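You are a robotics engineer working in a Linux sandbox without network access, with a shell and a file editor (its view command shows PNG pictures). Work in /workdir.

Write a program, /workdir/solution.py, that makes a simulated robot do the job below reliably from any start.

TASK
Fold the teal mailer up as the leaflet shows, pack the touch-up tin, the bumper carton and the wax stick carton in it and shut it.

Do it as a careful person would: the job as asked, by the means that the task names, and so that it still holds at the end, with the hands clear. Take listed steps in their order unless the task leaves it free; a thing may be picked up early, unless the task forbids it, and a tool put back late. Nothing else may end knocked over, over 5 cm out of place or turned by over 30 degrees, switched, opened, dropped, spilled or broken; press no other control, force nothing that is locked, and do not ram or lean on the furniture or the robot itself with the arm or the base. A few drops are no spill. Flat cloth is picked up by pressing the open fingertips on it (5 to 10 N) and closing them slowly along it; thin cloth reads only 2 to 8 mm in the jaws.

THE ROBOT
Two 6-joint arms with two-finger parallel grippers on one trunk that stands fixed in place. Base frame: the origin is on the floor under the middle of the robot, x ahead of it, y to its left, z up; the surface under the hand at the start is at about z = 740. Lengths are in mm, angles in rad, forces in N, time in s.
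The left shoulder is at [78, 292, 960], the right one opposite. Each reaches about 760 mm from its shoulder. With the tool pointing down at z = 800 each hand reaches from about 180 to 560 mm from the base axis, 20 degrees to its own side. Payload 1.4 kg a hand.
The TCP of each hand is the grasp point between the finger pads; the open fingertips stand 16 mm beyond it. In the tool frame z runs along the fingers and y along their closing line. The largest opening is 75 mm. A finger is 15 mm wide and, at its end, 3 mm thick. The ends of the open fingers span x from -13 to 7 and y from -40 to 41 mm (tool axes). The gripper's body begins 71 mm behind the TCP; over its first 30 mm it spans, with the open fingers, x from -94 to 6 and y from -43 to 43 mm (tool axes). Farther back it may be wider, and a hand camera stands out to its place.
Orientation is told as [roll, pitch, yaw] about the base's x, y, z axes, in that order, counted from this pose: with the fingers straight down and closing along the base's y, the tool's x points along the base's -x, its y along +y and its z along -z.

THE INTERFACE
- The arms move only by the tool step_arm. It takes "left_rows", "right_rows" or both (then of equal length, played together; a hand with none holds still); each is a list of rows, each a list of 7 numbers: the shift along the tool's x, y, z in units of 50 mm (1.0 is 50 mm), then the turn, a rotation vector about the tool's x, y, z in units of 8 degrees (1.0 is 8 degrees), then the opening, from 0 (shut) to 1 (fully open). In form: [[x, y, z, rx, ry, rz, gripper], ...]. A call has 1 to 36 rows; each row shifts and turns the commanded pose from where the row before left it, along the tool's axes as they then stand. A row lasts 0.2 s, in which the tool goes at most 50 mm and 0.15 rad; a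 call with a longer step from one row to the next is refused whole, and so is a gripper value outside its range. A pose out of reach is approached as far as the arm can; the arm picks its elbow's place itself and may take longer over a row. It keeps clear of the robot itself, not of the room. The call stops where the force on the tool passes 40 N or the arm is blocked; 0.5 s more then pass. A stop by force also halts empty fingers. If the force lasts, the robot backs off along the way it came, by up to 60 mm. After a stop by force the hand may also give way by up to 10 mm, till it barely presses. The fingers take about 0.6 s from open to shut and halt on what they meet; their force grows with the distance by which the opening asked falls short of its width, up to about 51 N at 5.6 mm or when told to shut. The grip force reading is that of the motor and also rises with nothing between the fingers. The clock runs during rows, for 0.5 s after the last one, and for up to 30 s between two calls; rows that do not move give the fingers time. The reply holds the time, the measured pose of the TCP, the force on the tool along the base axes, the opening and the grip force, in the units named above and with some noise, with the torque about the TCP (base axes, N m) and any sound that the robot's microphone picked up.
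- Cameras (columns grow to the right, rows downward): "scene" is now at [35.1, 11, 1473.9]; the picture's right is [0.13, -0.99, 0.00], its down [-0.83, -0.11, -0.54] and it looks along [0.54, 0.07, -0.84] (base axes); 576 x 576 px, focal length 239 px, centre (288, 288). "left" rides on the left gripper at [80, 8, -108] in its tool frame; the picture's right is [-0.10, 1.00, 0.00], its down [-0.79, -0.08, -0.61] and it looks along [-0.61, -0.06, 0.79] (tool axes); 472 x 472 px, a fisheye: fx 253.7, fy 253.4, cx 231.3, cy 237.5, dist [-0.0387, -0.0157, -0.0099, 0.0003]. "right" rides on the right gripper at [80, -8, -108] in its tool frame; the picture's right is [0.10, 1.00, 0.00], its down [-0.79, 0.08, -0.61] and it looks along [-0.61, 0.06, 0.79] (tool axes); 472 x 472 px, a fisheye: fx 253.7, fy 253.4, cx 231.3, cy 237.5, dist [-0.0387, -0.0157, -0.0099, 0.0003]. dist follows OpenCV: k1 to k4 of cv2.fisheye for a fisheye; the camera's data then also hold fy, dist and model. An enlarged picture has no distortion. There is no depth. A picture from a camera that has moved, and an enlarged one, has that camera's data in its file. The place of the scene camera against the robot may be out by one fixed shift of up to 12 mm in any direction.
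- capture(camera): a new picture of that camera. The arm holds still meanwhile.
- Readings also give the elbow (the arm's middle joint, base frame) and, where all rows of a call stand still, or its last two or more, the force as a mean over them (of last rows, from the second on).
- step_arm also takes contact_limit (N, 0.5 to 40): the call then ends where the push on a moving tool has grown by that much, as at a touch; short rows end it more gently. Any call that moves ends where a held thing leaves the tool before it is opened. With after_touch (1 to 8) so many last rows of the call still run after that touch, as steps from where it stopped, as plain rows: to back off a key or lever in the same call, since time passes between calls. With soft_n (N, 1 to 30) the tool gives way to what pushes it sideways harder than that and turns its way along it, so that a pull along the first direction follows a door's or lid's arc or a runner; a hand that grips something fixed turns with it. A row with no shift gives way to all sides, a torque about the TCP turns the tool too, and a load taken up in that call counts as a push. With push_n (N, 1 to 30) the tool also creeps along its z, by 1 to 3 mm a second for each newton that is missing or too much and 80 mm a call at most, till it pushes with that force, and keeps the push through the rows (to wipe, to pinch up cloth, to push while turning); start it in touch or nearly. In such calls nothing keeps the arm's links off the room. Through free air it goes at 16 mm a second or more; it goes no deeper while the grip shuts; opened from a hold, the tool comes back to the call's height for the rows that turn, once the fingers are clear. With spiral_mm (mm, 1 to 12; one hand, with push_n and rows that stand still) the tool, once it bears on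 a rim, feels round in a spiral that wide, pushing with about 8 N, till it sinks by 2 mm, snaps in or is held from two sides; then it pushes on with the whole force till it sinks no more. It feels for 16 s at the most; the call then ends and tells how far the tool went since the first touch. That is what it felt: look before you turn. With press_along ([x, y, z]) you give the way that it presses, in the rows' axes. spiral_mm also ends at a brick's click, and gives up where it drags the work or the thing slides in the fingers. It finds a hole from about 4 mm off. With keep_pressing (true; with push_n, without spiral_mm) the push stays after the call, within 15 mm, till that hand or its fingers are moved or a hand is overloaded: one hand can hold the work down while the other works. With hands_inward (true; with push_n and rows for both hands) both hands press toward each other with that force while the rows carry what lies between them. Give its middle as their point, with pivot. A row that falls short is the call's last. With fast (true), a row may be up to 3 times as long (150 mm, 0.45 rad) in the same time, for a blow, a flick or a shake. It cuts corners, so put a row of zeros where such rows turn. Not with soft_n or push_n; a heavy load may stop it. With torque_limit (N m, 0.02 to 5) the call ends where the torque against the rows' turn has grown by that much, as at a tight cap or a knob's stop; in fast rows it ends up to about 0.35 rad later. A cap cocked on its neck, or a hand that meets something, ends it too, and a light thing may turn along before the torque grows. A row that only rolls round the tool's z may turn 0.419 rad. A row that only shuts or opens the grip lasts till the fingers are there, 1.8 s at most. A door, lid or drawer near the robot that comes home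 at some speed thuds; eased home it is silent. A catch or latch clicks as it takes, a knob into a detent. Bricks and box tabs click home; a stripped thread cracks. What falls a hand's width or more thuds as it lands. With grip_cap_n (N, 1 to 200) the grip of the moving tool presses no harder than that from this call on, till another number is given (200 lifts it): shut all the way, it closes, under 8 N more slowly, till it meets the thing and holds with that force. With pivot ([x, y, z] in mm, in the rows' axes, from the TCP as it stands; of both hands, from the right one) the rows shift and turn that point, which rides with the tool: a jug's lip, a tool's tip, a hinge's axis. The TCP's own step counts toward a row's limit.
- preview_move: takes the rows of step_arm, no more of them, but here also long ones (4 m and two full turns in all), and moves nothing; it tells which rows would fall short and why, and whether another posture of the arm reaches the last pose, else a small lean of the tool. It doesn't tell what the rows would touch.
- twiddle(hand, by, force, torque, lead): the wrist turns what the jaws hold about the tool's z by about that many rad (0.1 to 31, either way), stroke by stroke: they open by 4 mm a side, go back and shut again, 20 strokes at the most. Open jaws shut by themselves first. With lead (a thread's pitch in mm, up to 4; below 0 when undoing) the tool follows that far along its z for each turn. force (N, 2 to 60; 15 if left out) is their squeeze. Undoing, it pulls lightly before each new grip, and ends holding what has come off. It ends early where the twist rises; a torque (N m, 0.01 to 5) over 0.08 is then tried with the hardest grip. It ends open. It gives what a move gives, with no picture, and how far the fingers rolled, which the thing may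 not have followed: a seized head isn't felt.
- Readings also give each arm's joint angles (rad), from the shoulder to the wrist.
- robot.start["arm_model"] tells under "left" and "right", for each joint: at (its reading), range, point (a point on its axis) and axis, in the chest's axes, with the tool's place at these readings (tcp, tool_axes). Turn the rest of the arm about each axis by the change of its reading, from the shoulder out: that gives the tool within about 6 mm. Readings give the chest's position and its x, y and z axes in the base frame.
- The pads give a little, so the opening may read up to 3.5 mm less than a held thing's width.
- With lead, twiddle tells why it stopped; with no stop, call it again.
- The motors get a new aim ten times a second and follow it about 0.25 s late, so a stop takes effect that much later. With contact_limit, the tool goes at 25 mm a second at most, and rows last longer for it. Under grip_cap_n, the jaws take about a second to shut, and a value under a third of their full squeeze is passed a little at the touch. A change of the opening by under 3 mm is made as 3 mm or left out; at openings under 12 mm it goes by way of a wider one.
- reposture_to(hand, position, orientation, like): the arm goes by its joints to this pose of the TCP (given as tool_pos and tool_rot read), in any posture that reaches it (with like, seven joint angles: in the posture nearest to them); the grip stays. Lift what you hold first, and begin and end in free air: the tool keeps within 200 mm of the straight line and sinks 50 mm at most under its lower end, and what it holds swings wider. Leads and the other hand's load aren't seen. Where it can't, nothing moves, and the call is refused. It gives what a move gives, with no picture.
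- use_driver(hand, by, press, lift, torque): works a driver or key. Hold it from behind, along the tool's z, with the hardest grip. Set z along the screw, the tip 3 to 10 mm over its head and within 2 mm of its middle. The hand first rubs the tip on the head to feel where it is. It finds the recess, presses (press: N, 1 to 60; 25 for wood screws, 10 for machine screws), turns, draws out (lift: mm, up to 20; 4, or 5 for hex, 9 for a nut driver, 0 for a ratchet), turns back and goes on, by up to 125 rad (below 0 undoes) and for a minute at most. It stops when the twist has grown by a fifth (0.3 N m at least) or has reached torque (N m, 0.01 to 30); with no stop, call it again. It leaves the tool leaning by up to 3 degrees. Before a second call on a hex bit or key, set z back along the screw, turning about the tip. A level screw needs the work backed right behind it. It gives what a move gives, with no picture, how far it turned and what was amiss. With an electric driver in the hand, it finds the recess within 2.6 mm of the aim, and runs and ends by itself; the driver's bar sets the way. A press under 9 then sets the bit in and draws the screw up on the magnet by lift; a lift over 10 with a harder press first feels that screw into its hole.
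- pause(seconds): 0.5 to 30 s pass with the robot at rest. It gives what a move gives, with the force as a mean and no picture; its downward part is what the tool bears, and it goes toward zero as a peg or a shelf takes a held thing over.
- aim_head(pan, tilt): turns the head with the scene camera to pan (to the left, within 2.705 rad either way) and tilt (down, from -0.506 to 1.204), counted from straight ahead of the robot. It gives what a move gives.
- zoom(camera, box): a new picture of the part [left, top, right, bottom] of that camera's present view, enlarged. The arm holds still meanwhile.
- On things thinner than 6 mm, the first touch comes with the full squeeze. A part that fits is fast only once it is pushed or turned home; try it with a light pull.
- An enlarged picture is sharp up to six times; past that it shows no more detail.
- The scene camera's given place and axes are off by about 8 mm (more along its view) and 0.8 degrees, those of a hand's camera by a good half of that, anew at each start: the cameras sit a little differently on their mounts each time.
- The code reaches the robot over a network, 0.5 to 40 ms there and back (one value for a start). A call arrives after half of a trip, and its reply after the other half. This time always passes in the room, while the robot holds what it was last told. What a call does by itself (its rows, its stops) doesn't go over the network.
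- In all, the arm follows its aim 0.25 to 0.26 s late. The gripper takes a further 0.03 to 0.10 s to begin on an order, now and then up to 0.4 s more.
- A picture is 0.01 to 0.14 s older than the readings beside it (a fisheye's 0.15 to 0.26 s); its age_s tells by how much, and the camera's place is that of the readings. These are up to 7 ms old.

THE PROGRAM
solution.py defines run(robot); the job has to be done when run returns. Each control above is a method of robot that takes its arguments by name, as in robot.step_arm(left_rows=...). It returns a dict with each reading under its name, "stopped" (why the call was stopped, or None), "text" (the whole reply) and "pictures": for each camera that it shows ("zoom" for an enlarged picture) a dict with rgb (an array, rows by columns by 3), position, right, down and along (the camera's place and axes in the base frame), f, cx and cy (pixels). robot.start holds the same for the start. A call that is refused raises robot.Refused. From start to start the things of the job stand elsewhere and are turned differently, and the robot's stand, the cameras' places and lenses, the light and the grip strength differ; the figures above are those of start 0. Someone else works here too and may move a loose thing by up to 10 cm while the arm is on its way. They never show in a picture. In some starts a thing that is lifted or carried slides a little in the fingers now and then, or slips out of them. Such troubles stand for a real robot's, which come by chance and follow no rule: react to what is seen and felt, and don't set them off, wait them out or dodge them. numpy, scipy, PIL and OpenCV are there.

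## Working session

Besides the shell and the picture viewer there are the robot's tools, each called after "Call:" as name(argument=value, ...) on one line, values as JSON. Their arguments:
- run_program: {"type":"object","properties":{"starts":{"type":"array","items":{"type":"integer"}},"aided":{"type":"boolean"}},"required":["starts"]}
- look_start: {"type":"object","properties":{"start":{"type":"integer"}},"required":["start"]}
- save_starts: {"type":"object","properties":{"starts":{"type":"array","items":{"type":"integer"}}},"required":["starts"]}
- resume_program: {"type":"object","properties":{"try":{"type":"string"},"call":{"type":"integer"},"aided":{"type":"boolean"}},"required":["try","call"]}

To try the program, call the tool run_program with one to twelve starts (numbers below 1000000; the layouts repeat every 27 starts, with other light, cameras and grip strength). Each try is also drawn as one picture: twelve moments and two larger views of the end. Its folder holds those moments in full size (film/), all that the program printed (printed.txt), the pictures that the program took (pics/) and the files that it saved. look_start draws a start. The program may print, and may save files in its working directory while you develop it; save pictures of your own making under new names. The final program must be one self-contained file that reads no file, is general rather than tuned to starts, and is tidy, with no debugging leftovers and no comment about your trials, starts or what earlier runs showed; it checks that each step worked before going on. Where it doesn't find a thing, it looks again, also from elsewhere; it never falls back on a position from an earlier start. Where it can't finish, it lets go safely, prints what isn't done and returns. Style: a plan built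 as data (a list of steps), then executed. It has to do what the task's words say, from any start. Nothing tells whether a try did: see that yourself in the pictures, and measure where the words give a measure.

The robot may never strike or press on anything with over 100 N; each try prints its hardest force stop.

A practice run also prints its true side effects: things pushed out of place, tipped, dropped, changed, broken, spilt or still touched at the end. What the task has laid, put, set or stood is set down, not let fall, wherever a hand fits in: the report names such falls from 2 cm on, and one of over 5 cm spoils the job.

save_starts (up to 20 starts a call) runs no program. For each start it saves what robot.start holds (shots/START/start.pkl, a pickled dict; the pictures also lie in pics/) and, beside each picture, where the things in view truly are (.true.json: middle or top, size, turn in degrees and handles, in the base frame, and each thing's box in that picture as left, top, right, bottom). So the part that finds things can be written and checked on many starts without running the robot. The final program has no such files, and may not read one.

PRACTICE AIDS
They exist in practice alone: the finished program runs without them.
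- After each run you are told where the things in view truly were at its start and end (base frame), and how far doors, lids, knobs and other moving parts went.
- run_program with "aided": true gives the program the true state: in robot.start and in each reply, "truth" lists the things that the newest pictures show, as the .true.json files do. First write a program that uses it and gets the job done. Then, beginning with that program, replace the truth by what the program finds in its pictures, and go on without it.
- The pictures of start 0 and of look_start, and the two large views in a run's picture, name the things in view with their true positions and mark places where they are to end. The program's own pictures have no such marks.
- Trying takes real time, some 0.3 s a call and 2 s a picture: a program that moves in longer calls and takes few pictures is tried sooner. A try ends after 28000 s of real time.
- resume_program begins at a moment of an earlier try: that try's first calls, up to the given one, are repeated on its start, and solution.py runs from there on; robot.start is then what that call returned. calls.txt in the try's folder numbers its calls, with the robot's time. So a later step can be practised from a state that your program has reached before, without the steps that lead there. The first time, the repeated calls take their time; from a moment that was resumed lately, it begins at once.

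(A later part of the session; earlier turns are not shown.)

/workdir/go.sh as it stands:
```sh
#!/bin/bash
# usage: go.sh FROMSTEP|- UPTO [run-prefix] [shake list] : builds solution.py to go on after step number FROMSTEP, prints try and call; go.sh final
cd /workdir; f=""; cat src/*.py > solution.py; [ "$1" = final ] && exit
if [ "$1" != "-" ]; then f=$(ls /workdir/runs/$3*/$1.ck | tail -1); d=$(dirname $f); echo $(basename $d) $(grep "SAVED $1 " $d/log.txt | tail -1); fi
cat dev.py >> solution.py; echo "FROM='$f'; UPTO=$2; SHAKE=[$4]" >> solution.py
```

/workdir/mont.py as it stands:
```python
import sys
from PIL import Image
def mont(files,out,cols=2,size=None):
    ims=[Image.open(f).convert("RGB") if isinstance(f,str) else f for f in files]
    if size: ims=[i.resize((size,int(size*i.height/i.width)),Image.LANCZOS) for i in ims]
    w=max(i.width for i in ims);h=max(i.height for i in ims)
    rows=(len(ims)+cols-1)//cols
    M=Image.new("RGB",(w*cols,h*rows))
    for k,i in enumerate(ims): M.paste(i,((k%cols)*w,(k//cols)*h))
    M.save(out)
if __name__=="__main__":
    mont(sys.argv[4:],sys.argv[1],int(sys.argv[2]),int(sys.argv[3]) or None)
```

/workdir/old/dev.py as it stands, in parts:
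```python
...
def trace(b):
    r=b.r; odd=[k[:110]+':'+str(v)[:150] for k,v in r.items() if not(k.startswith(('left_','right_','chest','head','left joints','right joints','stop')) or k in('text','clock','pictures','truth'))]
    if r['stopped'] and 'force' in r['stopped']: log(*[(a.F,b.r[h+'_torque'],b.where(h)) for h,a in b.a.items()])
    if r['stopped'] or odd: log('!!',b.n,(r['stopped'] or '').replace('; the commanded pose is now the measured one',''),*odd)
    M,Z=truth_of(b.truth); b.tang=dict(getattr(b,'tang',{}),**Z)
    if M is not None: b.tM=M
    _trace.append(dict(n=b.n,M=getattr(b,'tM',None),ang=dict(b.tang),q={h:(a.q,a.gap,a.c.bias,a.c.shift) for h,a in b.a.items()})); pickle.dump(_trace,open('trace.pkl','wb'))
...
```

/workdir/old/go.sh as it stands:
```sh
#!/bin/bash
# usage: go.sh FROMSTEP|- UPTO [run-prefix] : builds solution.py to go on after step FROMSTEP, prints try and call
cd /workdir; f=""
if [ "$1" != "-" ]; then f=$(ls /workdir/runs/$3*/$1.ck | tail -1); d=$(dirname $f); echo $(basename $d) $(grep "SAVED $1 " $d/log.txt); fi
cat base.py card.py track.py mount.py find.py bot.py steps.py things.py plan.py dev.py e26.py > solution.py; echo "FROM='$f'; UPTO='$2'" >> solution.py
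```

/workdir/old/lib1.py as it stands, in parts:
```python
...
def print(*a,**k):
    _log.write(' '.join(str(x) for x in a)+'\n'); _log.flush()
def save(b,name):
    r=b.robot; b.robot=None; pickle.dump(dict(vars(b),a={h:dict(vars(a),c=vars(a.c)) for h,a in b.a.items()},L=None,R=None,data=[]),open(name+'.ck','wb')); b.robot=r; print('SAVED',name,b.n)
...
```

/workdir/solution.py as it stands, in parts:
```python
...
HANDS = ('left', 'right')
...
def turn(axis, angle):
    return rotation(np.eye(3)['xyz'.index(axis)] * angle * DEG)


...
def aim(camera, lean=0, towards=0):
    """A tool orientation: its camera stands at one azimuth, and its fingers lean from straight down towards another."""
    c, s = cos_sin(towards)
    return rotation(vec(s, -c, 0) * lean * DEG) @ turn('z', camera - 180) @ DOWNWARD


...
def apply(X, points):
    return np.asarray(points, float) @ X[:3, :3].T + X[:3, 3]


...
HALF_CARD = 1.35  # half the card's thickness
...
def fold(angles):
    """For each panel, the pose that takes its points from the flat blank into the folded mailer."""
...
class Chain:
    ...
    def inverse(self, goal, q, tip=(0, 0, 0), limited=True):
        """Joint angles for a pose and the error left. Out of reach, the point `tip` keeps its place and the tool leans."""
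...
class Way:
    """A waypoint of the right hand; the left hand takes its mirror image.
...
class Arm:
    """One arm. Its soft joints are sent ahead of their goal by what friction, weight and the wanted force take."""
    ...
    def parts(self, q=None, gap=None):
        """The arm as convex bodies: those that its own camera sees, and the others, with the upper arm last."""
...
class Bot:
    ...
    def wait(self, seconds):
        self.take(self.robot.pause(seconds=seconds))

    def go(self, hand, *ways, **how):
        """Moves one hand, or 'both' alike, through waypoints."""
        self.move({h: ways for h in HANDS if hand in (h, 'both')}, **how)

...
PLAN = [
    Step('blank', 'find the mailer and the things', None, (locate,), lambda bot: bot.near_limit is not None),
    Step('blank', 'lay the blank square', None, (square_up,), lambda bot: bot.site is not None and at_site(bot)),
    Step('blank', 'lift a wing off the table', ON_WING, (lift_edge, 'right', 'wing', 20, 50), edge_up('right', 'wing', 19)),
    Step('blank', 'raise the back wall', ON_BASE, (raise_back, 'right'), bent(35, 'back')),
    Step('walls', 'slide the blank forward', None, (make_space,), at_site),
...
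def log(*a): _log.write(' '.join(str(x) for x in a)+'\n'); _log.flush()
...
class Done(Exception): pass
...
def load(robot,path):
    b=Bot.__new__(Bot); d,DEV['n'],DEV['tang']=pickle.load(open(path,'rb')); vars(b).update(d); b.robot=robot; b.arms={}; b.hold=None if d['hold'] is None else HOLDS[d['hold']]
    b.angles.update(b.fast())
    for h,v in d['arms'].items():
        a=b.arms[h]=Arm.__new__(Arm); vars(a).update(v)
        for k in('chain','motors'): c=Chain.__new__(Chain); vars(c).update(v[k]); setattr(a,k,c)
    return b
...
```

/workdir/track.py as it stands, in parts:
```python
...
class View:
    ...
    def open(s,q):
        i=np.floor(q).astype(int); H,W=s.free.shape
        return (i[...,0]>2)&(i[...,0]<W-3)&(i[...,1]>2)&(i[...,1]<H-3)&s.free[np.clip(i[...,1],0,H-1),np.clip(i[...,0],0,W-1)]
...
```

```bash
cd /workdir && for d in runs/106*; do echo "### $d"; awk '/^== 26/{on=1} /RECOVER/{if(on)exit} on' $d/log.txt | grep -v -e SAVED -e '^!!' -e 'take:' | sed -E "s,(bum|tou|wax)\[[^ ]* ,,g" | cut -c1-150 | head -42; done
```

```text
### runs/106_start44
== 26 bend the tuck flap
[580] bend_tuck:6 lid=6 m[412,9]-90 tuck=12 | l [51,37,194] e[1,-13,0] g2
[581] bend_tuck:6 m[412,9]-90t2 tuck=36 | l [51,37,192] e[1,-8,0] g2
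[582] bend_tuck:6 lid=5 m[413,9]-90t4 tuck=62 | l [50,41,187] e[0,-1,0] g2
[583] bend_tuck:6 lid=4 m[413,8]-89t3 tuck=82 | l [51,38,182] e[1,-2,0] g2
== 27 shut the lid
[584] shut_lid:21 m[414,8]-90t2 | r [5,8,230] e[-1,0,-1] g75
[585] see r shut_lid:23 213 0.79  [ 3.4  0.3 -0.8] back:89/90 lid:2/3 tuck:82/82
[586] shut_lid:25 lid=3 m[414,8]-90t1 | r [1,9,192] e[0,0,-1] g54
[587] shut_lid:26  | r [3,12,186] e[3,2,1] g48
[588] shut_lid:27 tuck=88 | l [51,38,178] e[1,-2,-3] g20
[590] shut_lid:29  | l [229,-30,190] e[-1,0,0] g20
[600] see r shut_lid:32 146 0.83  [ 1.1 -0.5  0.8] back:89/90 lid:1/2 tuck:90/90
[601] shut_lid:37 tuck=105 | r [4,14,171] e[3,5,-6] g48
[602] shut_lid:37 tuck=110 | r [3,13,167] e[2,5,-4] g48
[603] shut_lid:37 lid=8 tuck=119 | r [2,6,155] e[2,-3,-10] g48
[604] shut_lid:37 back=90 lid=5 m[414,8]-90 tuck=125 | r [4,5,150] e[4,-4,-10] g47
[605] see r shut_lid:38 302 0.81  [0.9 1.7 0.4] back:89/90 lid:6/5 tuck:126/125
[606] shut_lid:46 lid=13 tuck=134 | r [5,-1,138] e[5,2,2] g39
[607] shut_lid:46 lid=19 tuck=139 | r [4,-6,124] e[4,11,3] g39
[608] shut_lid:46 lid=29 tuck=141 | r [5,-14,109] e[5,13,8] g39
[609] shut_lid:46 lid=35 tuck=144 | r [3,-12,92] e[3,19,11] g40
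TROUBLE 27 the lid does not follow
### runs/106_start45
== 26 bend the tuck flap
[539] bend_tuck:6 lid=6 m[402,-4]-90 tuck=13 | l [53,36,193] e[3,-14,-2] g2
[540] bend_tuck:6 m[402,-4]-91t1 tuck=36 | l [53,35,190] e[3,-9,-2] g2
[541] bend_tuck:6 lid=5 m[402,-4]-90t3 tuck=61 | l [52,39,184] e[2,-2,-3] g2
[542] bend_tuck:6 lid=3 m[403,-4]-90t2 tuck=81 | l [52,37,179] e[2,-2,-3] g2
== 27 shut the lid
[543] shut_lid:21 m[403,-4]-90t1 | r [-2,11,225] e[-2,-3,-5] g74
[544] see r shut_lid:23 112 0.85  [ 1.6  1.6 -0.6] back:89/90 lid:1/3 tuck:79/82
[547] shut_lid:25 lid=2 m[403,-4]-90 | r [0,15,193] e[0,2,-3] g52
[548] shut_lid:26  | r [2,16,185] e[2,4,-4] g49
[549] shut_lid:27 tuck=85 | l [54,39,183] e[4,-2,0] g20
[550] shut_lid:29 tuck=86 | l [231,-30,191] e[1,0,1] g20
[559] see r shut_lid:32 126 0.8  [-0.2  1.   1. ] back:89/90 lid:1/3 tuck:86/87
[560] shut_lid:37 lo=90 lid=5 tuck=105 | r [2,12,169] e[2,3,-9] g49
[561] shut_lid:37 tuck=112 | r [2,12,163] e[2,4,-8] g49
[562] shut_lid:37 back=91 lid=9 tuck=116 | r [2,5,158] e[2,-2,-7] g49
[563] shut_lid:37 tuck=120 | r [2,1,152] e[2,-6,-8] g46
[564] see r shut_lid:38 161 0.91  [2.1 0.3 0.4] back:89/91 lid:10/10 tuck:120/120
[565] shut_lid:46 lid=19 tuck=131 | r [4,-9,131] e[4,1,-4] g42
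[566] shut_lid:46 lid=30 tuck=133 | r [4,-19,116] e[4,4,-3] g42
[567] shut_lid:46 lid=41 | r [4,-26,100] e[4,5,0] g42
[568] shut_lid:46 lid=50 tuck=137 | r [4,-27,83] e[4,9,2] g44
[569] shut_lid:46 lid=52 | r [5,-26,78] e[5,10,3] g47
[570] shut_lid:51 lid=40 m[401,-4]-91 tuck=110 | r [4,16,109] e[4,22,13] g70
[571] shut_lid:53 lid=35 tuck=114 | r [4,23,106] e[4,32,17] g70
[572] shut_lid:53 lid=40 tuck=119 | r [2,23,99] e[2,34,19] g69
[573] shut_lid:53 lid=70 tuck=116 | r [1,16,82] e[1,28,9] g69
[574] shut_lid:53 lid=76 | r [1,14,79] e[1,26,8] g69
[576] shut_lid:55 lid=71 m[400,-5]-92 tuck=104 | r [5,-10,128] e[5,1,-5] g68
[577] release:1  | l [167,-23,139] e[2,2,3] g0
[578] shut_lid:59  | l [231,-30,191] e[1,0,1] g0 | r [231,-31,187] e[1,-1,-3] g68
[580] shut_lid:61  | r [171,-63,106] e[1,-3,-4] g68
[581] see r shut_lid:62 270 0.75  [1.8 8.2 0.3] back:89/91 lid:73/71 tuck:91/104
TROUBLE 27 it does not look right
### runs/106_start46
== 26 bend the tuck flap
[542] bend_tuck:6 lid=6 m[418,-3]-90 tuck=13 | l [52,39,194] e[2,-11,-1] g2
[543] bend_tuck:6 m[418,-4]-90t2 tuck=37 | l [51,39,192] e[1,-7,0] g2
[544] bend_tuck:6 lid=5 m[419,-4]-89t3 tuck=61 | l [51,40,186] e[1,-2,-1] g2
[545] bend_tuck:6 lid=4 m[419,-4]-89t2 tuck=82 | l [52,37,181] e[2,-3,-1] g2
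== 27 shut the lid
[546] shut_lid:21 m[420,-4]-89t1 | r [-5,36,228] e[-12,29,-3] g75
[547] see r shut_lid:23 51 0.22 REJECTED [0. 0. 0.] back:89/90 lid:2/3 tuck:82/82
[548] see r shut_lid:23 173 0.79  [ 4.6 -2.7 -1.9] back:89/90 lid:3/3 tuck:78/82
[551] shut_lid:25 lid=2 | r [-18,40,194] e[-22,34,-1] g52
[552] shut_lid:26 m[420,-4]-89 | r [-16,37,186] e[-16,28,-1] g49
[553] shut_lid:27 lid=7 m[421,-3]-90 | l [52,35,180] e[2,-3,-2] g20
[554] shut_lid:29 back=91 lid=9 tuck=78 | l [232,-31,187] e[2,-1,-3] g20
[564] see r shut_lid:32 226 0.8  [ 2.8 -7.5 -0. ] back:89/91 lid:10/8 tuck:77/80
[565] shut_lid:37 lid=14 tuck=70 | r [-5,8,181] e[-5,15,7] g49
[566] shut_lid:37 lid=21 tuck=72 | r [-4,-3,173] e[-4,5,7] g49
[567] shut_lid:37 lid=25 tuck=75 | r [-3,-9,168] e[-3,-1,10] g49
[568] shut_lid:37 lid=34 m[422,-4]-90 tuck=76 | r [-3,-23,156] e[-3,-18,6] g46
[569] see r shut_lid:38 86 0.45 REJECTED [0. 0. 0.] back:89/91 lid:14/34 tuck:113/76
[570] see r shut_lid:38 40 0.28 REJECTED [0. 0. 0.] back:89/91 lid:14/34 tuck:113/76
TROUBLE 27 the mailer is not as expected
### runs/106_start47
== 26 bend the tuck flap
[551] bend_tuck:6 lid=7 m[408,-3]-91 tuck=12 | l [53,37,191] e[3,-13,-4] g2
[552] bend_tuck:6 m[408,-3]-91t1 tuck=34 | l [52,36,189] e[2,-9,-3] g2
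[553] bend_tuck:6 lid=5 m[410,-4]-90t2 tuck=59 | l [51,40,184] e[1,-2,-3] g2
[554] bend_tuck:6 lid=4 tuck=80 | l [52,38,180] e[2,-2,-2] g2
== 27 shut the lid
[555] shut_lid:21 m[410,-5]-90t1 | r [-24,55,237] e[-28,43,6] g75
[556] see r shut_lid:23 52 0.26 REJECTED [0. 0. 0.] back:89/90 lid:2/3 tuck:82/81
[557] see r shut_lid:23 70 0.38 REJECTED [0. 0. 0.] back:89/90 lid:2/3 tuck:82/81
TROUBLE 27 the mailer is not as expected
### runs/106_start48
== 26 bend the tuck flap
[533] bend_tuck:6 lid=6 m[413,-2]-89 tuck=12 | l [52,40,192] e[2,-10,-3] g2
[534] bend_tuck:6 m[412,-2]-89t1 tuck=35 | l [52,39,190] e[2,-7,-2] g2
[535] bend_tuck:6 lid=5 m[413,-3]-89t3 tuck=61 | l [51,42,186] e[1,1,-2] g2
[536] bend_tuck:6 lid=4 m[413,-3]-89t2 tuck=82 | l [52,40,182] e[2,0,0] g2
== 27 shut the lid
[537] shut_lid:21 m[414,-3]-89t1 | r [0,8,236] e[-1,-5,5] g75
[538] see r shut_lid:23 119 0.95  [ 3.1 -1.2 -1.3] back:89/90 lid:2/3 tuck:80/82
[541] shut_lid:25 lid=2 | r [-6,15,193] e[-3,1,-1] g53
[542] shut_lid:26 | r [-2,17,186] e[2,3,0] g48
[543] shut_lid:27 m[414,-3]-89 tuck=86 | l [50,38,183] e[0,-1,1] g20
[544] shut_lid:29 lid=4 | l [232,-30,189] e[2,0,-1] g20
[553] see r shut_lid:32 140 0.93  [ 0.2 -0.9  0.1] back:89/90 lid:5/4 tuck:86/88
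[554] shut_lid:37 lid=5 tuck=97 | r [-4,11,174] e[2,1,1] g48
[555] shut_lid:37 lid=6 tuck=108 | r [-4,11,166] e[3,1,-1] g48
[556] shut_lid:37 back=90 lid=9 tuck=114 | r [-5,7,160] e[1,-2,-1] g48
[557] shut_lid:37 rw=94 tuck=120 | r [1,-1,151] e[1,-4,-5] g44
[558] see r shut_lid:38 138 0.84  [-0.7  1.   0.6] back:89/91 lid:11/10 tuck:120/120
[559] shut_lid:46 lid=21 m[413,-4]-89 tuck=125 | r [-1,-14,135] e[-1,-3,-1] g43
[560] shut_lid:46 lid=31 tuck=127 | r [0,-24,119] e[0,0,0] g43
[561] shut_lid:46 lid=41 tuck=129 | r [0,-30,103] e[0,2,2] g43
[562] shut_lid:46 lid=47 tuck=135 | r [0,-28,87] e[0,9,6] g44
[563] shut_lid:46 lid=39 tuck=137 | r [0,-19,86] e[0,18,11] g45
[564] shut_lid:46 lid=37 tuck=134 | r [1,-15,83] e[1,22,15] g47
TROUBLE 27 the lid does not follow
### runs/106_start49
== 26 bend the tuck flap
[492] bend_tuck:6 lid=6 m[413,-7]-92 tuck=13 | l [53,38,189] e[3,-12,-5] g2
[493] bend_tuck:6 m[413,-7]-92t1 tuck=36 | l [53,38,188] e[3,-7,-4] g2
[494] bend_tuck:6 m[413,-7]-92t3 tuck=61 | l [53,41,183] e[3,0,-4] g2
[495] bend_tuck:6 lid=4 m[414,-8]-92t2 tuck=82 | l [53,39,179] e[3,-1,-3] g2
== 27 shut the lid
[496] shut_lid:21 m[414,-8]-92t1 | r [-1,20,227] e[-4,7,-4] g75
[497] see r shut_lid:23 227 0.9  [ 4.3 -0.1 -1.4] back:89/90 lid:3/3 tuck:81/82
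[500] shut_lid:25 lid=2 m[414,-8]-92 | r [-4,14,197] e[-2,2,4] g53
[501] shut_lid:26 | r [3,10,187] e[3,1,1] g47
[502] shut_lid:27  | l [52,37,179] e[2,-2,-2] g20
[504] shut_lid:29 m[415,-8]-92 | l [231,-31,187] e[1,-1,-3] g20
[513] see r shut_lid:32 139 0.47 REJECTED [0. 0. 0.] back:89/90 lid:5/3 tuck:83/80
[514] see r shut_lid:32 168 0.64  [-4.3 -2.2 -0.5] back:89/90 lid:2/3 tuck:79/80
[515] shut_lid:37 tuck=86 | r [-2,12,183] e[-2,5,1] g47
[516] shut_lid:37 lid=4 tuck=99 | r [-3,11,173] e[-3,4,-1] g47
[517] shut_lid:37 tuck=106 | r [-3,11,167] e[-3,5,1] g47
[518] shut_lid:37 lid=8 tuck=112 | r [-3,3,159] e[-3,-4,0] g47
[519] see r shut_lid:38 148 0.85  [2.5 1.  0.8] back:89/91 lid:8/8 tuck:112/112
[520] shut_lid:46 back=91 lid=22 tuck=115 | r [0,-20,141] e[0,-7,-1] g45
[521] shut_lid:46 lid=35 m[415,-10]-92 | r [1,-33,122] e[1,-6,-1] g44
[522] shut_lid:46 lid=48 | r [2,-43,102] e[2,-5,-1] g44
[523] shut_lid:46 back=89 lid=60 | r [2,-45,80] e[2,-3,-1] g48
[524] shut_lid:46 back=87 lid=65 m[416,-10]-92 | r [2,-43,76] e[2,-1,2] g48
[525] shut_lid:51 back=91 lid=68 tuck=105 | r [0,-6,94] e[0,1,-3] g71
[526] shut_lid:53 lid=79 tuck=99 | r [1,-11,82] e[1,-2,-8] g71
[527] shut_lid:53 lid=91 tuck=88 | r [2,-17,69] e[2,-5,-11] g71
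[528] shut_lid:53  | r [2,-16,68] e[2,-4,-5] g70
[529] shut_lid:53  | r [2,-16,68] e[2,-4,-3] g70
[531] shut_lid:55 | r [2,-9,133] e[2,2,0] g70
[532] release:1  | l [165,-24,134] e[1,1,-2] g0
[533] shut_lid:59  | l [231,-30,187] e[1,0,-3] g0 | r [233,-29,192] e[3,1,2] g70
[535] shut_lid:61  | r [170,-60,109] e[0,0,-1] g70
[536] see r shut_lid:62 352 0.81  [ 0.5 -0.9  0.2] back:89/91 lid:89/92 tuck:86/88
[537] withdraw:8  | l [282,388,281] e[2,-1,-1] g0
[538] withdraw:6  | r [178,345,110] e[1,1,0] g75
[539] withdraw:8  | r [254,331,189] e[1,2,1] g75
[540] let_go:14  | l [431,209,208] e[1,-1,-2] g0
[542] let_go:14  | r [431,212,211] e[1,2,1] g75
FINAL ok lid~89 lt=81 lw=97 lid=92 rt=81 rw=95 tuck=88
### runs/106_start50
== 26 bend the tuck flap
[542] bend_tuck:6 lid=6 m[411,-1]-90t1 tuck=14 | l [52,39,195] e[2,-11,0] g2
[543] bend_tuck:6 m[411,-1]-90t3 tuck=38 | l [52,40,192] e[2,-5,0] g2
[544] bend_tuck:6 lid=5 m[411,-2]-90t4 tuck=62 | l [52,41,187] e[2,0,0] g2
[545] bend_tuck:6 lid=4 tuck=83 | l [52,39,182] e[2,-1,0] g2
== 27 shut the lid
[546] shut_lid:21 m[412,-2]-90t3 | r [0,8,232] e[-2,-4,2] g75
[547] see r shut_lid:23 137 0.96  [2.6 1.  0.2] back:89/90 lid:1/3 tuck:84/83
[550] shut_lid:25 lid=2 m[412,-2]-90t2 | r [-3,16,191] e[0,0,-1] g53
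[551] shut_lid:26 tuck=84 | r [-2,16,187] e[1,0,3] g47
[552] shut_lid:27 lid=5 tuck=98 | l [53,40,176] e[3,-2,-5] g20
[554] shut_lid:29 lw=92 m[414,3]-90 tuck=101 | l [229,-32,190] e[-1,-2,0] g20
[564] see r shut_lid:32 156 0.92  [ 0.6 -2.3  0.3] back:89/90 lid:5/4 tuck:102/104
[565] shut_lid:37 lid=6 tuck=115 | r [-2,7,161] e[1,-1,-4] g47
[566] shut_lid:37  | r [-1,6,162] e[-1,2,0] g47
[567] shut_lid:37 back=90 lid=8 | r [-2,4,161] e[-2,1,2] g47
[568] shut_lid:37 lid=10 | r [-1,-3,156] e[-1,-5,0] g47
[569] see r shut_lid:38 154 0.87  [ 1.  2. -0.] back:89/90 lid:10/10 tuck:114/115
[570] shut_lid:46  | r [-1,-5,154] e[-1,9,15] g46
[571] shut_lid:46 back=91 lid=30 | r [-1,-29,128] e[-1,-2,7] g46
[572] shut_lid:46 lid=46 | r [0,-38,105] e[0,-3,3] g46
[573] shut_lid:46 back=90 lw=93 lid=64 | r [0,-44,79] e[0,-3,-2] g46
[574] shut_lid:51 back=91 lw=94 lid=73 tuck=103 | r [-1,-7,91] e[-1,0,-6] g70
[575] shut_lid:53 lid=83 tuck=96 | r [1,-11,80] e[1,-2,-10] g70
[576] shut_lid:53 lid=91 tuck=88 | r [0,-15,71] e[0,-4,-10] g70
[577] shut_lid:53  | r [0,-15,70] e[0,-3,-3] g70
[578] shut_lid:53  | r [0,-15,70] e[0,-3,-1] g70
[580] shut_lid:55  | r [0,-11,133] e[0,0,0] g70
[581] release:1  | l [165,-24,136] e[0,1,1] g0
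[582] shut_lid:59  | l [230,-30,189] e[0,0,-1] g0 | r [230,-28,190] e[0,2,0] g70
[584] shut_lid:61  | r [168,-61,108] e[-2,-1,-2] g70
[585] see r shut_lid:62 353 0.79  [ 0.6 -0.9 -0.5] back:89/91 lid:90/92 tuck:85/88
[586] withdraw:8  | l [292,383,286] e[0,-1,1] g0
[587] withdraw:6  | r [159,357,108] e[-3,1,0] g75
[588] withdraw:8  | r [238,346,187] e[-1,2,1] g75
[589] let_go:14  | l [428,207,209] e[-2,-3,-1] g0
[591] let_go:14  | r [428,212,210] e[-2,2,0] g75
FINAL ok lid~90 lt=80 lw=94 lid=92 rt=80 rw=96 tuck=88
### runs/106_start51
== 26 bend the tuck flap
[604] bend_tuck:6 lid=6 m[418,-4]-85 tuck=13 | l [53,39,193] e[3,-11,-1] g2
[605] bend_tuck:6 m[418,-4]-85t2 tuck=37 | l [53,40,191] e[3,-5,0] g2
[606] bend_tuck:6 lid=5 m[419,-4]-85t4 tuck=62 | l [52,42,187] e[2,1,0] g2
[607] bend_tuck:6 lid=4 m[419,-4]-85t3 tuck=83 | l [53,39,182] e[3,-1,1] g2
== 27 shut the lid
[608] shut_lid:21 lid=3 m[419,-4]-85t2 | r [-14,58,221] e[-20,51,-9] g75
[609] see r shut_lid:23 27 0.12 REJECTED [0. 0. 0.] back:89/90 lid:2/3 tuck:82/83
[610] see r shut_lid:23 61 0.37 REJECTED [0. 0. 0.] back:89/90 lid:2/3 tuck:82/83
TROUBLE 27 the mailer is not as expected
```

```bash
cd /workdir && ./go.sh final && cp solution.py sol.py && cat > clr.py <<'E'
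import sys,pickle,numpy as np
from sol import *
from scipy.optimize import minimize, linprog, nnls
np.set_printoptions(precision=2,suppress=True,linewidth=170)
st=pickle.load(open('shots/0/start.pkl','rb'))
def dist(A,B):
    D=(A[:,None]-B[None]).reshape(-1,3); w,_=nnls(np.vstack([D.T,1e3*np.ones(len(D))]),np.r_[0,0,0,1e3]); return norm(w@D/w.sum())
NAMES=['f+0','f+1','f+3','f-0','f-1','f-3','body','motor','stalk','cam','rail','wmot','wrist','pitch','fore','upper']
def arms_at(t):
    A={h:Arm(h,st) for h in HANDS}
    for h,(q,g,b,s) in t['q'].items(): a=A[h]; a.q=a.goal=q; a.gap=g; a.chain.bias=b; a.chain.shift=s
    return A
def clear(A,k=3):
    L,R=(sum(A[h].parts(),[]) for h in HANDS)
    return sorted((round(dist(a,b)),NAMES[i],NAMES[j]) for i,a in enumerate(L) for j,b in enumerate(R))[:k]
if __name__=='__main__':
  for spec in sys.argv[1:]:
    d,n=spec.split(':'); T=pickle.load(open(f'runs/{d}/trace.pkl','rb')); t=[t for t in T if t['n']<=int(n)][-1]; A=arms_at(t)
    print(spec,clear(A),'L',A['left'].q,'R',A['right'].q)
  print(A['right'].chain.limits.T)
E
python clr.py 106_start44:584 106_start45:543 106_start46:546 106_start46:552 106_start47:555 106_start48:537 106_start49:496 106_start51:608; python mont.py /tmp/a.png 3 420 runs/106_start46/v547.jpg runs/106_start47/v556.jpg runs/106_start49/v497.jpg
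```

```text
106_start44:584 [(65, 'f+0', 'f+0'), (68, 'f+1', 'f+0'), (71, 'f-0', 'f+0')] L [ 0.65  0.5   2.62 -1.44  1.55 -1.59] R [ 0.49  0.94  0.49  1.49  0.9  -1.03]
106_start45:543 [(60, 'f+0', 'f+0'), (64, 'f+1', 'f+0'), (65, 'f-0', 'f+0')] L [ 0.67  0.49  2.66 -1.47  1.53 -1.44] R [ 0.52  0.92  0.51  1.5   1.01 -0.98]
106_start46:546 [(60, 'f+0', 'f+0'), (64, 'f-0', 'f+0'), (75, 'f+1', 'f+0')] L [ 0.67  0.51  2.6  -1.45  1.55 -1.56] R [ 0.47  0.93  0.52  1.34  0.86 -1.18]
106_start46:552 [(25, 'f+0', 'f+0'), (27, 'f-0', 'f+0'), (60, 'f+0', 'f+1')] L [ 0.67  0.51  2.61 -1.46  1.56 -1.57] R [ 0.56  1.    0.49  1.34  1.07 -1.01]
106_start47:555 [(60, 'f+0', 'f+0'), (64, 'f-0', 'f+0'), (82, 'f+1', 'f+0')] L [ 0.7   0.47  2.65 -1.49  1.58 -1.51] R [ 0.52  0.92  0.47  1.29  0.95 -1.02]
106_start48:537 [(65, 'f+0', 'f+0'), (66, 'f+1', 'f+0'), (72, 'f-0', 'f+0')] L [ 0.69  0.49  2.63 -1.48  1.6  -1.42] R [ 0.5   0.91  0.5   1.5   1.02 -0.95]
106_start49:496 [(63, 'f+0', 'f+0'), (68, 'f-0', 'f+0'), (69, 'f+1', 'f+0')] L [ 0.66  0.51  2.61 -1.49  1.5  -1.53] R [ 0.49  0.95  0.46  1.48  0.99 -1.  ]
106_start51:608 [(53, 'f+0', 'f+0'), (56, 'f-0', 'f+0'), (82, 'f+1', 'f+0')] L [ 0.68  0.51  2.6  -1.45  1.63 -1.43] R [ 0.47  0.97  0.48  1.27  0.8  -1.3 ]
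[[-2.58 -1.54  0.03 -1.54  0.03 -2.06]
 [ 3.02  2.06  3.05  1.54  3.11  2.06]]
```

View /tmp/a.png

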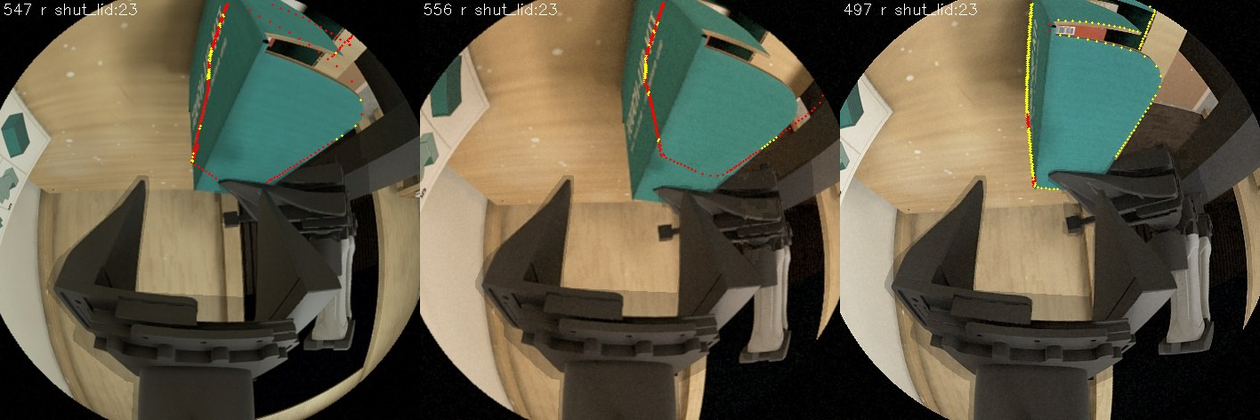

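```bash
cd /workdir && grep -E '^!! 5(4[5-9]|5[0-9])' runs/106_start46/log.txt | cut -c1-200; grep -E '^!! 55[4-9]' runs/106_start47/log.txt | cut -c1-200; sed -n '553,560p' runs/106_start47/calls.txt | cut -c1-200; ls runs/106_start47 | grep -v jpg | head -50 | tr '\n' ' '; ls runs/106_start47/film; ls runs/106_start47/pics | tail -25 | tr '\n' ' '
cat > /tmp/x.py <<'E'
import sys; sys.path.insert(0,'/workdir')
from clr import *
for spec in ['106_start47:555','106_start49:496','106_start51:608','106_start46:546','106_start46:552']:
    d,n=spec.split(':'); T=pickle.load(open(f'runs/{d}/trace.pkl','rb')); t=[t for t in T if t['n']<=int(n)][-1]; A=arms_at(t)
    P=sum(A['right'].parts(),[])
    print(spec,[(NAMES[i],np.round(P[i].mean(0)).astype(int).tolist()) for i in (6,9,11,12,13,14,15)])
    print('   own',sorted((round(dist(P[i],P[j])),NAMES[i],NAMES[j]) for i in (6,7,8,9,10,11) for j in (13,14))[:4])
E
python /tmp/x.py
```

```text
553 992.0 s step_arm
554 993.5 s step_arm
555 998.2 s step_arm
556 998.2 s capture
557 998.9 s capture
558 1001.7 s step_arm
559 1004.5 s step_arm
560 1006.0 s step_arm
0.ck 1.ck 10.ck 11.ck 12.ck 13.ck 14.ck 15.ck 16.ck 17.ck 18.ck 19.ck 2.ck 20.ck 21.ck 22.ck 23.ck 24.ck 25.ck 26.ck 3.ck 4.ck 5.ck 6.ck 7.ck 8.ck 9.ck calls.txt film film.png log.txt pics printed.txt solution.py trace.pkl 00_0s.png
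01_43s.png
02_76s.png
03_128s.png
04_217s.png
05_346s.png
06_479s.png
07_654s.png
08_763s.png
09_879s.png
10_1014s.png
11_1154s.png
643_zoom.png 645_left.json 645_left.png 646_right.json 646_right.png 647_left.json 647_left.png 648_right.json 648_right.png 651_left.json 651_left.png 665_scene.json 665_scene.png 666_zoom.json 666_zoom.png 668_left.json 668_left.png 669_right.json 669_right.png 670_left.json 670_left.png 671_right.json 671_right.png 673_left.json 673_left.png 106_start47:555 [('body', [490, -8, 1077]), ('cam', [502, -132, 1024]), ('wmot', [442, -100, 1133]), ('wrist', [492, -76, 1160]), ('pitch', [469, -76, 1215]), ('fore', [367, -133, 1166]), ('upper', [175, -241, 1036])]
   own [(0, 'wmot', 'fore'), (7, 'motor', 'pitch'), (10, 'motor', 'fore'), (11, 'wmot', 'pitch')]
106_start49:496 [('body', [479, -25, 1064]), ('cam', [478, -154, 1022]), ('wmot', [435, -110, 1134]), ('wrist', [489, -85, 1152]), ('pitch', [473, -81, 1209]), ('fore', [370, -136, 1162]), ('upper', [172, -241, 1037])]
   own [(0, 'wmot', 'fore'), (6, 'motor', 'pitch'), (10, 'motor', 'fore'), (11, 'wmot', 'pitch')]
106_start51:608 [('body', [508, -18, 1059]), ('cam', [543, -130, 993]), ('wmot', [465, -115, 1110]), ('wrist', [518, -94, 1134]), ('pitch', [495, -91, 1192]), ('fore', [389, -143, 1148]), ('upper', [184, -244, 1030])]
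   own [(2, 'wmot', 'fore'), (5, 'motor', 'pitch'), (9, 'motor', 'fore'), (12, 'wmot', 'pitch')]
106_start46:546 [('body', [493, -27, 1064]), ('cam', [510, -147, 1003]), ('wmot', [451, -121, 1122]), ('wrist', [505, -99, 1143]), ('pitch', [485, -95, 1201]), ('fore', [378, -148, 1158]), ('upper', [177, -247, 1037])]
   own [(0, 'wmot', 'fore'), (4, 'motor', 'pitch'), (9, 'motor', 'fore'), (12, 'wmot', 'pitch')]
106_start46:552 [('body', [489, 6, 1027]), ('cam', [493, -125, 992]), ('wmot', [446, -77, 1098]), ('wrist', [498, -49, 1118]), ('pitch', [481, -48, 1175]), ('fore', [379, -111, 1137]), ('upper', [182, -232, 1027])]
   own [(0, 'wmot', 'fore'), (7, 'motor', 'pitch'), (11, 'wmot', 'pitch'), (12, 'motor', 'fore')]
```

```bash
cd /workdir && ./go.sh 26 27 106_start47 && cat >> solution.py <<'E'
def shut_lid(bot, hand):
    from PIL import Image
    X, R = fold({**bot.angles}), turn('x', -12) @ aim(0, 28, 180)
    def show(tag):
        a=bot.arms[hand]; r=DEV['r']; log(tag,'goal',np.round(a.goal,2).tolist(),'q',np.round(a.q,2).tolist(),'sentq',np.round(a.motors.inverse(a.sent,a.goal,limited=False)[0],2).tolist(), r['right_wrist_force'],r['right_torque'], r['right_joint angles']); log(r['text'][:1500] if tag=='b' else '')
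    bot.go(hand, Way((170, 0, 240), aim(330, 28, 180), 45)); show('a')
    bot.go(hand, Way(apply(X['tuck'], (0, 281, -HALF_CARD - 45)), R, 75, tip=(2,37,16)), settle=2); show('b')
    bot.wait(2); show('c')
    p=bot.robot.capture(camera='scene')['pictures']['scene']; Image.fromarray(p['rgb']).save('scene.jpg')
    raise Done()
PLAN[27]=PLAN[27]._replace(work=(shut_lid,'right'))
E
```

```text
106_start47 SAVED 26 554
```

Call:
resume_program(try="106_start47", call=554, aided=true)

```text
start 47: the program ran to its end; ended at 1002 s after 4 calls; force stops 0; side effects: kit box flap is still touched; picture: runs/107_start47/film.png
truly, at the start (base frame, mm): teal mailer middle [279.0, -126.0, 741.0], turned -65.0 degrees; touch-up tin middle [456.0, 215.0, 751.0], turned -76.0 degrees; teal mailer inside top [283.0, -124.0, 743.0], turned -65.0 degrees; bumper carton middle [485.0, -425.0, 750.0], turned -151.0 degrees; wax stick carton middle [366.0, -481.0, 749.0], turned 103.0 degrees; teal mailer left back ear middle [308.0, 25.0, 741.0], turned to 0.0 degrees (shut 90.0, open 0.0); teal mailer left outer wall middle [221.0, -1.0, 741.0], turned to -0.0 degrees (shut 90.0, open 0.0); teal mailer left wall top middle [206.0, 34.0, 741.0], turned to 0.0 degrees (shut 90.0, open 0.0); teal mailer left inner wall middle [190.0, 67.0, 741.0], turned to 0.0 degrees (shut 90.0, open 0.0); teal mailer back wall middle [362.0, -88.0, 741.0], turned to -0.0 degrees (shut 90.0, open 0.0); teal mailer left lid wing middle [394.0, 56.0, 741.0], turned to 0.0 degrees (shut 90.0, open 0.0); teal mailer left front ear middle [145.0, -50.0, 741.0], turned to -0.0 degrees (shut 90.0, open 0.0); teal mailer lid middle [443.0, -50.0, 741.0], turned to -0.0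 degrees (shut 90.0, open 0.0); teal mailer front wall middle [197.0, -164.0, 741.0], turned to 0.0 degrees (shut 90.0, open 0.0); teal mailer right inner wall middle [368.0, -320.0, 741.0], turned to 0.0 degrees (shut 90.0, open 0.0); teal mailer right wall top middle [353.0, -286.0, 741.0], turned to 0.0 degrees (shut 90.0, open 0.0)
truly, at the end (base frame, mm): teal mailer middle [410.0, -5.0, 742.0], turned -90.0 degrees; touch-up tin middle [412.0, 47.0, 754.0], turned -62.0 degrees; teal mailer inside top [414.0, -5.0, 743.0], turned -90.0 degrees; bumper carton middle [417.0, -15.0, 753.0], turned 179.0 degrees; wax stick carton middle [410.0, -68.0, 753.0], turned -180.0 degrees; teal mailer tuck flap middle [433.0, -5.0, 924.0], turned to 80.7 degrees (shut 90.0, open 0.0); teal mailer left lid wing middle [441.0, 84.0, 864.0], turned to 96.6 degrees (shut 90.0, open 0.0); teal mailer lid middle [466.0, -5.0, 865.0], turned to 2.7 degrees (shut 90.0, open 0.0); teal mailer left wall top middle [411.0, 96.0, 812.0], turned to 80.4 degrees (shut 90.0, open 0.0); teal mailer left inner wall middle [411.0, 92.0, 778.0], turned to 98.9 degrees (shut 90.0, open 0.0); teal mailer left back ear middle [442.0, 95.0, 775.0], turned to 89.5 degrees (shut 90.0, open 0.0); teal mailer left outer wall middle [411.0, 99.0, 777.0], turned to 89.7 degrees (shut 90.0, open 0.0); teal mailer right lid wing middle [440.0, -93.0, 864.0], turned to 99.0 degrees (shut 90.0, open 0.0); teal mailer back wall middle [467.0, -5.0, 776.0], turned to 89.7 degrees (shut 90.0, open 0.0); teal mailer left front ear middle [379.0, 96.0, 775.0], turned to 89.5 degrees (shut 90.0, open 0.0); teal mailer front wall middle [354.0, -4.0, 777.0], turned to 89.5 degrees (shut 90.0, open 0.0)
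truly, parts that move: teal mailer left back ear turns from 90 (shut) to 0 (open) degrees: 0 at the start, -75.8 to 153.7 on the way, 89.5 at the end; teal mailer left outer wall turns from 90 (shut) to 0 (open) degrees: -0 at the start, -3 to 90.4 on the way, 89.7 at the end; teal mailer left wall top turns from 90 (shut) to 0 (open) degrees: 0 at the start, -0.9 to 99.3 on the way, 80.4 at the end; teal mailer left inner wall turns from 90 (shut) to 0 (open) degrees: 0 at the start, 0 to 110.2 on the way, 98.9 at the end; teal mailer back wall turns from 90 (shut) to 0 (open) degrees: -0 at the start, -0 to 161.7 on the way, 89.7 at the end; teal mailer left lid wing turns from 90 (shut) to 0 (open) degrees: 0 at the start, -0.1 to 168.1 on the way, 96.6 at the end; teal mailer left front ear turns from 90 (shut) to 0 (open) degrees: -0 at the start, -77.1 to 160.5 on the way, 89.5 at the end; teal mailer lid turns from 90 (shut) to 0 (open) degrees: -0 at the start, -5.6 to 8.5 on the way, 2.7 at the end
```

```bash
cd /workdir && cat runs/107*/log.txt | cut -c1-400
```

```text
== 27 shut the lid
[555] shut_lid:5 back=90 bum[417,-15,754]179t1 front=90 lbe=90 lfe=90 li=99 lo=90 lt=80 lw=97 lid=3 m[410,-5]-90t1 rbe=90 rfe=90 ri=99 ro=90 rt=80 rw=99 tou[412,47,755]-63t1 tuck=81 wax[410,-68,753]-180t1 | r [169,2,240] e[-1,2,0] g45
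a goal [0.22, 0.31, 1.38, 1.24, 1.08, -0.84] q [0.22, 0.31, 1.38, 1.24, 1.08, -0.84] sentq [0.23, 0.33, 1.36, 1.26, 1.1, -0.86] [-7.1, -2.1, -4.2] [0.04, -0.03, -0.02] [0.218, 0.312, 0.0, 1.381, 1.237, 1.084, -0.841]

[556] shut_lid:6 tou[412,47,755]-62t1 | r [-24,55,237] e[-27,42,6] g75
b goal [0.52, 0.91, 0.51, 1.48, 0.96, -1.01] q [0.52, 0.91, 0.48, 1.29, 0.96, -1.01] sentq [0.52, 0.94, 0.49, 1.5, 0.94, -1.03] [-11.5, -4.5, -7.8] [0.48, -0.99, -0.07] [0.52, 0.916, 0.0, 0.478, 1.292, 0.96, -1.012]
clock: 998.9
left_tool_pos: [428.0, 48.9, 934.9]
left_tool_rot: [1.511, -0.063, -2.26]
left_wrist_force: [-0.1, 1.5, 7.1]
left_mean force: [0.04, 1.13, 7.55]
left_torque: [-0.1, 0.15, -0.14]
left_finger_gap: 2.3
left_gripper_force: 51.3
left_joint angles: [0.7, 0.468, 0.0, 2.655, -1.492, 1.576, -1.508]
left_elbow: [165.9, 210.0, 1196.1]
right_tool_pos: [497.6, 24.9, 1004.6]
right_tool_rot: [-0.136, -0.735, 1.729]
right_wrist_force: [-11.5, -4.5, -7.8]
right_mean force: [-10.45, -4.1, -6.75]
right_torque: [0.48, -0.99, -0.07]
right_finger_gap: 74.9
right_gripper_force: 0.1
right_joint angles: [0.52, 0.916, 0.0, 0.478, 1.292, 0.96, -1.012]
right_elbow: [258.9, -185.8, 1120.9]
right joints allow a turn about the tool's z of: [0.0, -0.873]
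chest position: [-0.1, -0.0, 960.0]
chest axes: [[1.0, 0.0, 0.0001], [0.0, 1.0, 0.0], [-0.0001, 0.0, 1.0]]
head pan, tilt: [-0.253, 1.161]
c goal [0.52, 0.91, 0.51, 1.48, 0.96, -1.01] q [0.52, 0.93, 0.49, 1.25, 0.96, -1.01] sentq [0.52, 0.94, 0.49, 1.5, 0.94, -1.03] [-18.2, -7.3, -11.8] [0.63, -1.25, -0.08] [0.52, 0.927, 0.0, 0.489, 1.25, 0.958, -1.012]
```

```bash
cd /workdir && python -c "
from PIL import Image
im=Image.open('runs/107_start47/film.png'); print(im.size)
w,h=im.size
a=im.crop((0,h-int(w/2*.78),w,h)); a.save('/tmp/b.png')
"; python mont.py /tmp/a.png 2 600 runs/107_start47/scene.jpg $(ls runs/107_start47/film/* | tail -1)
```

```text
(1280, 1000)
```

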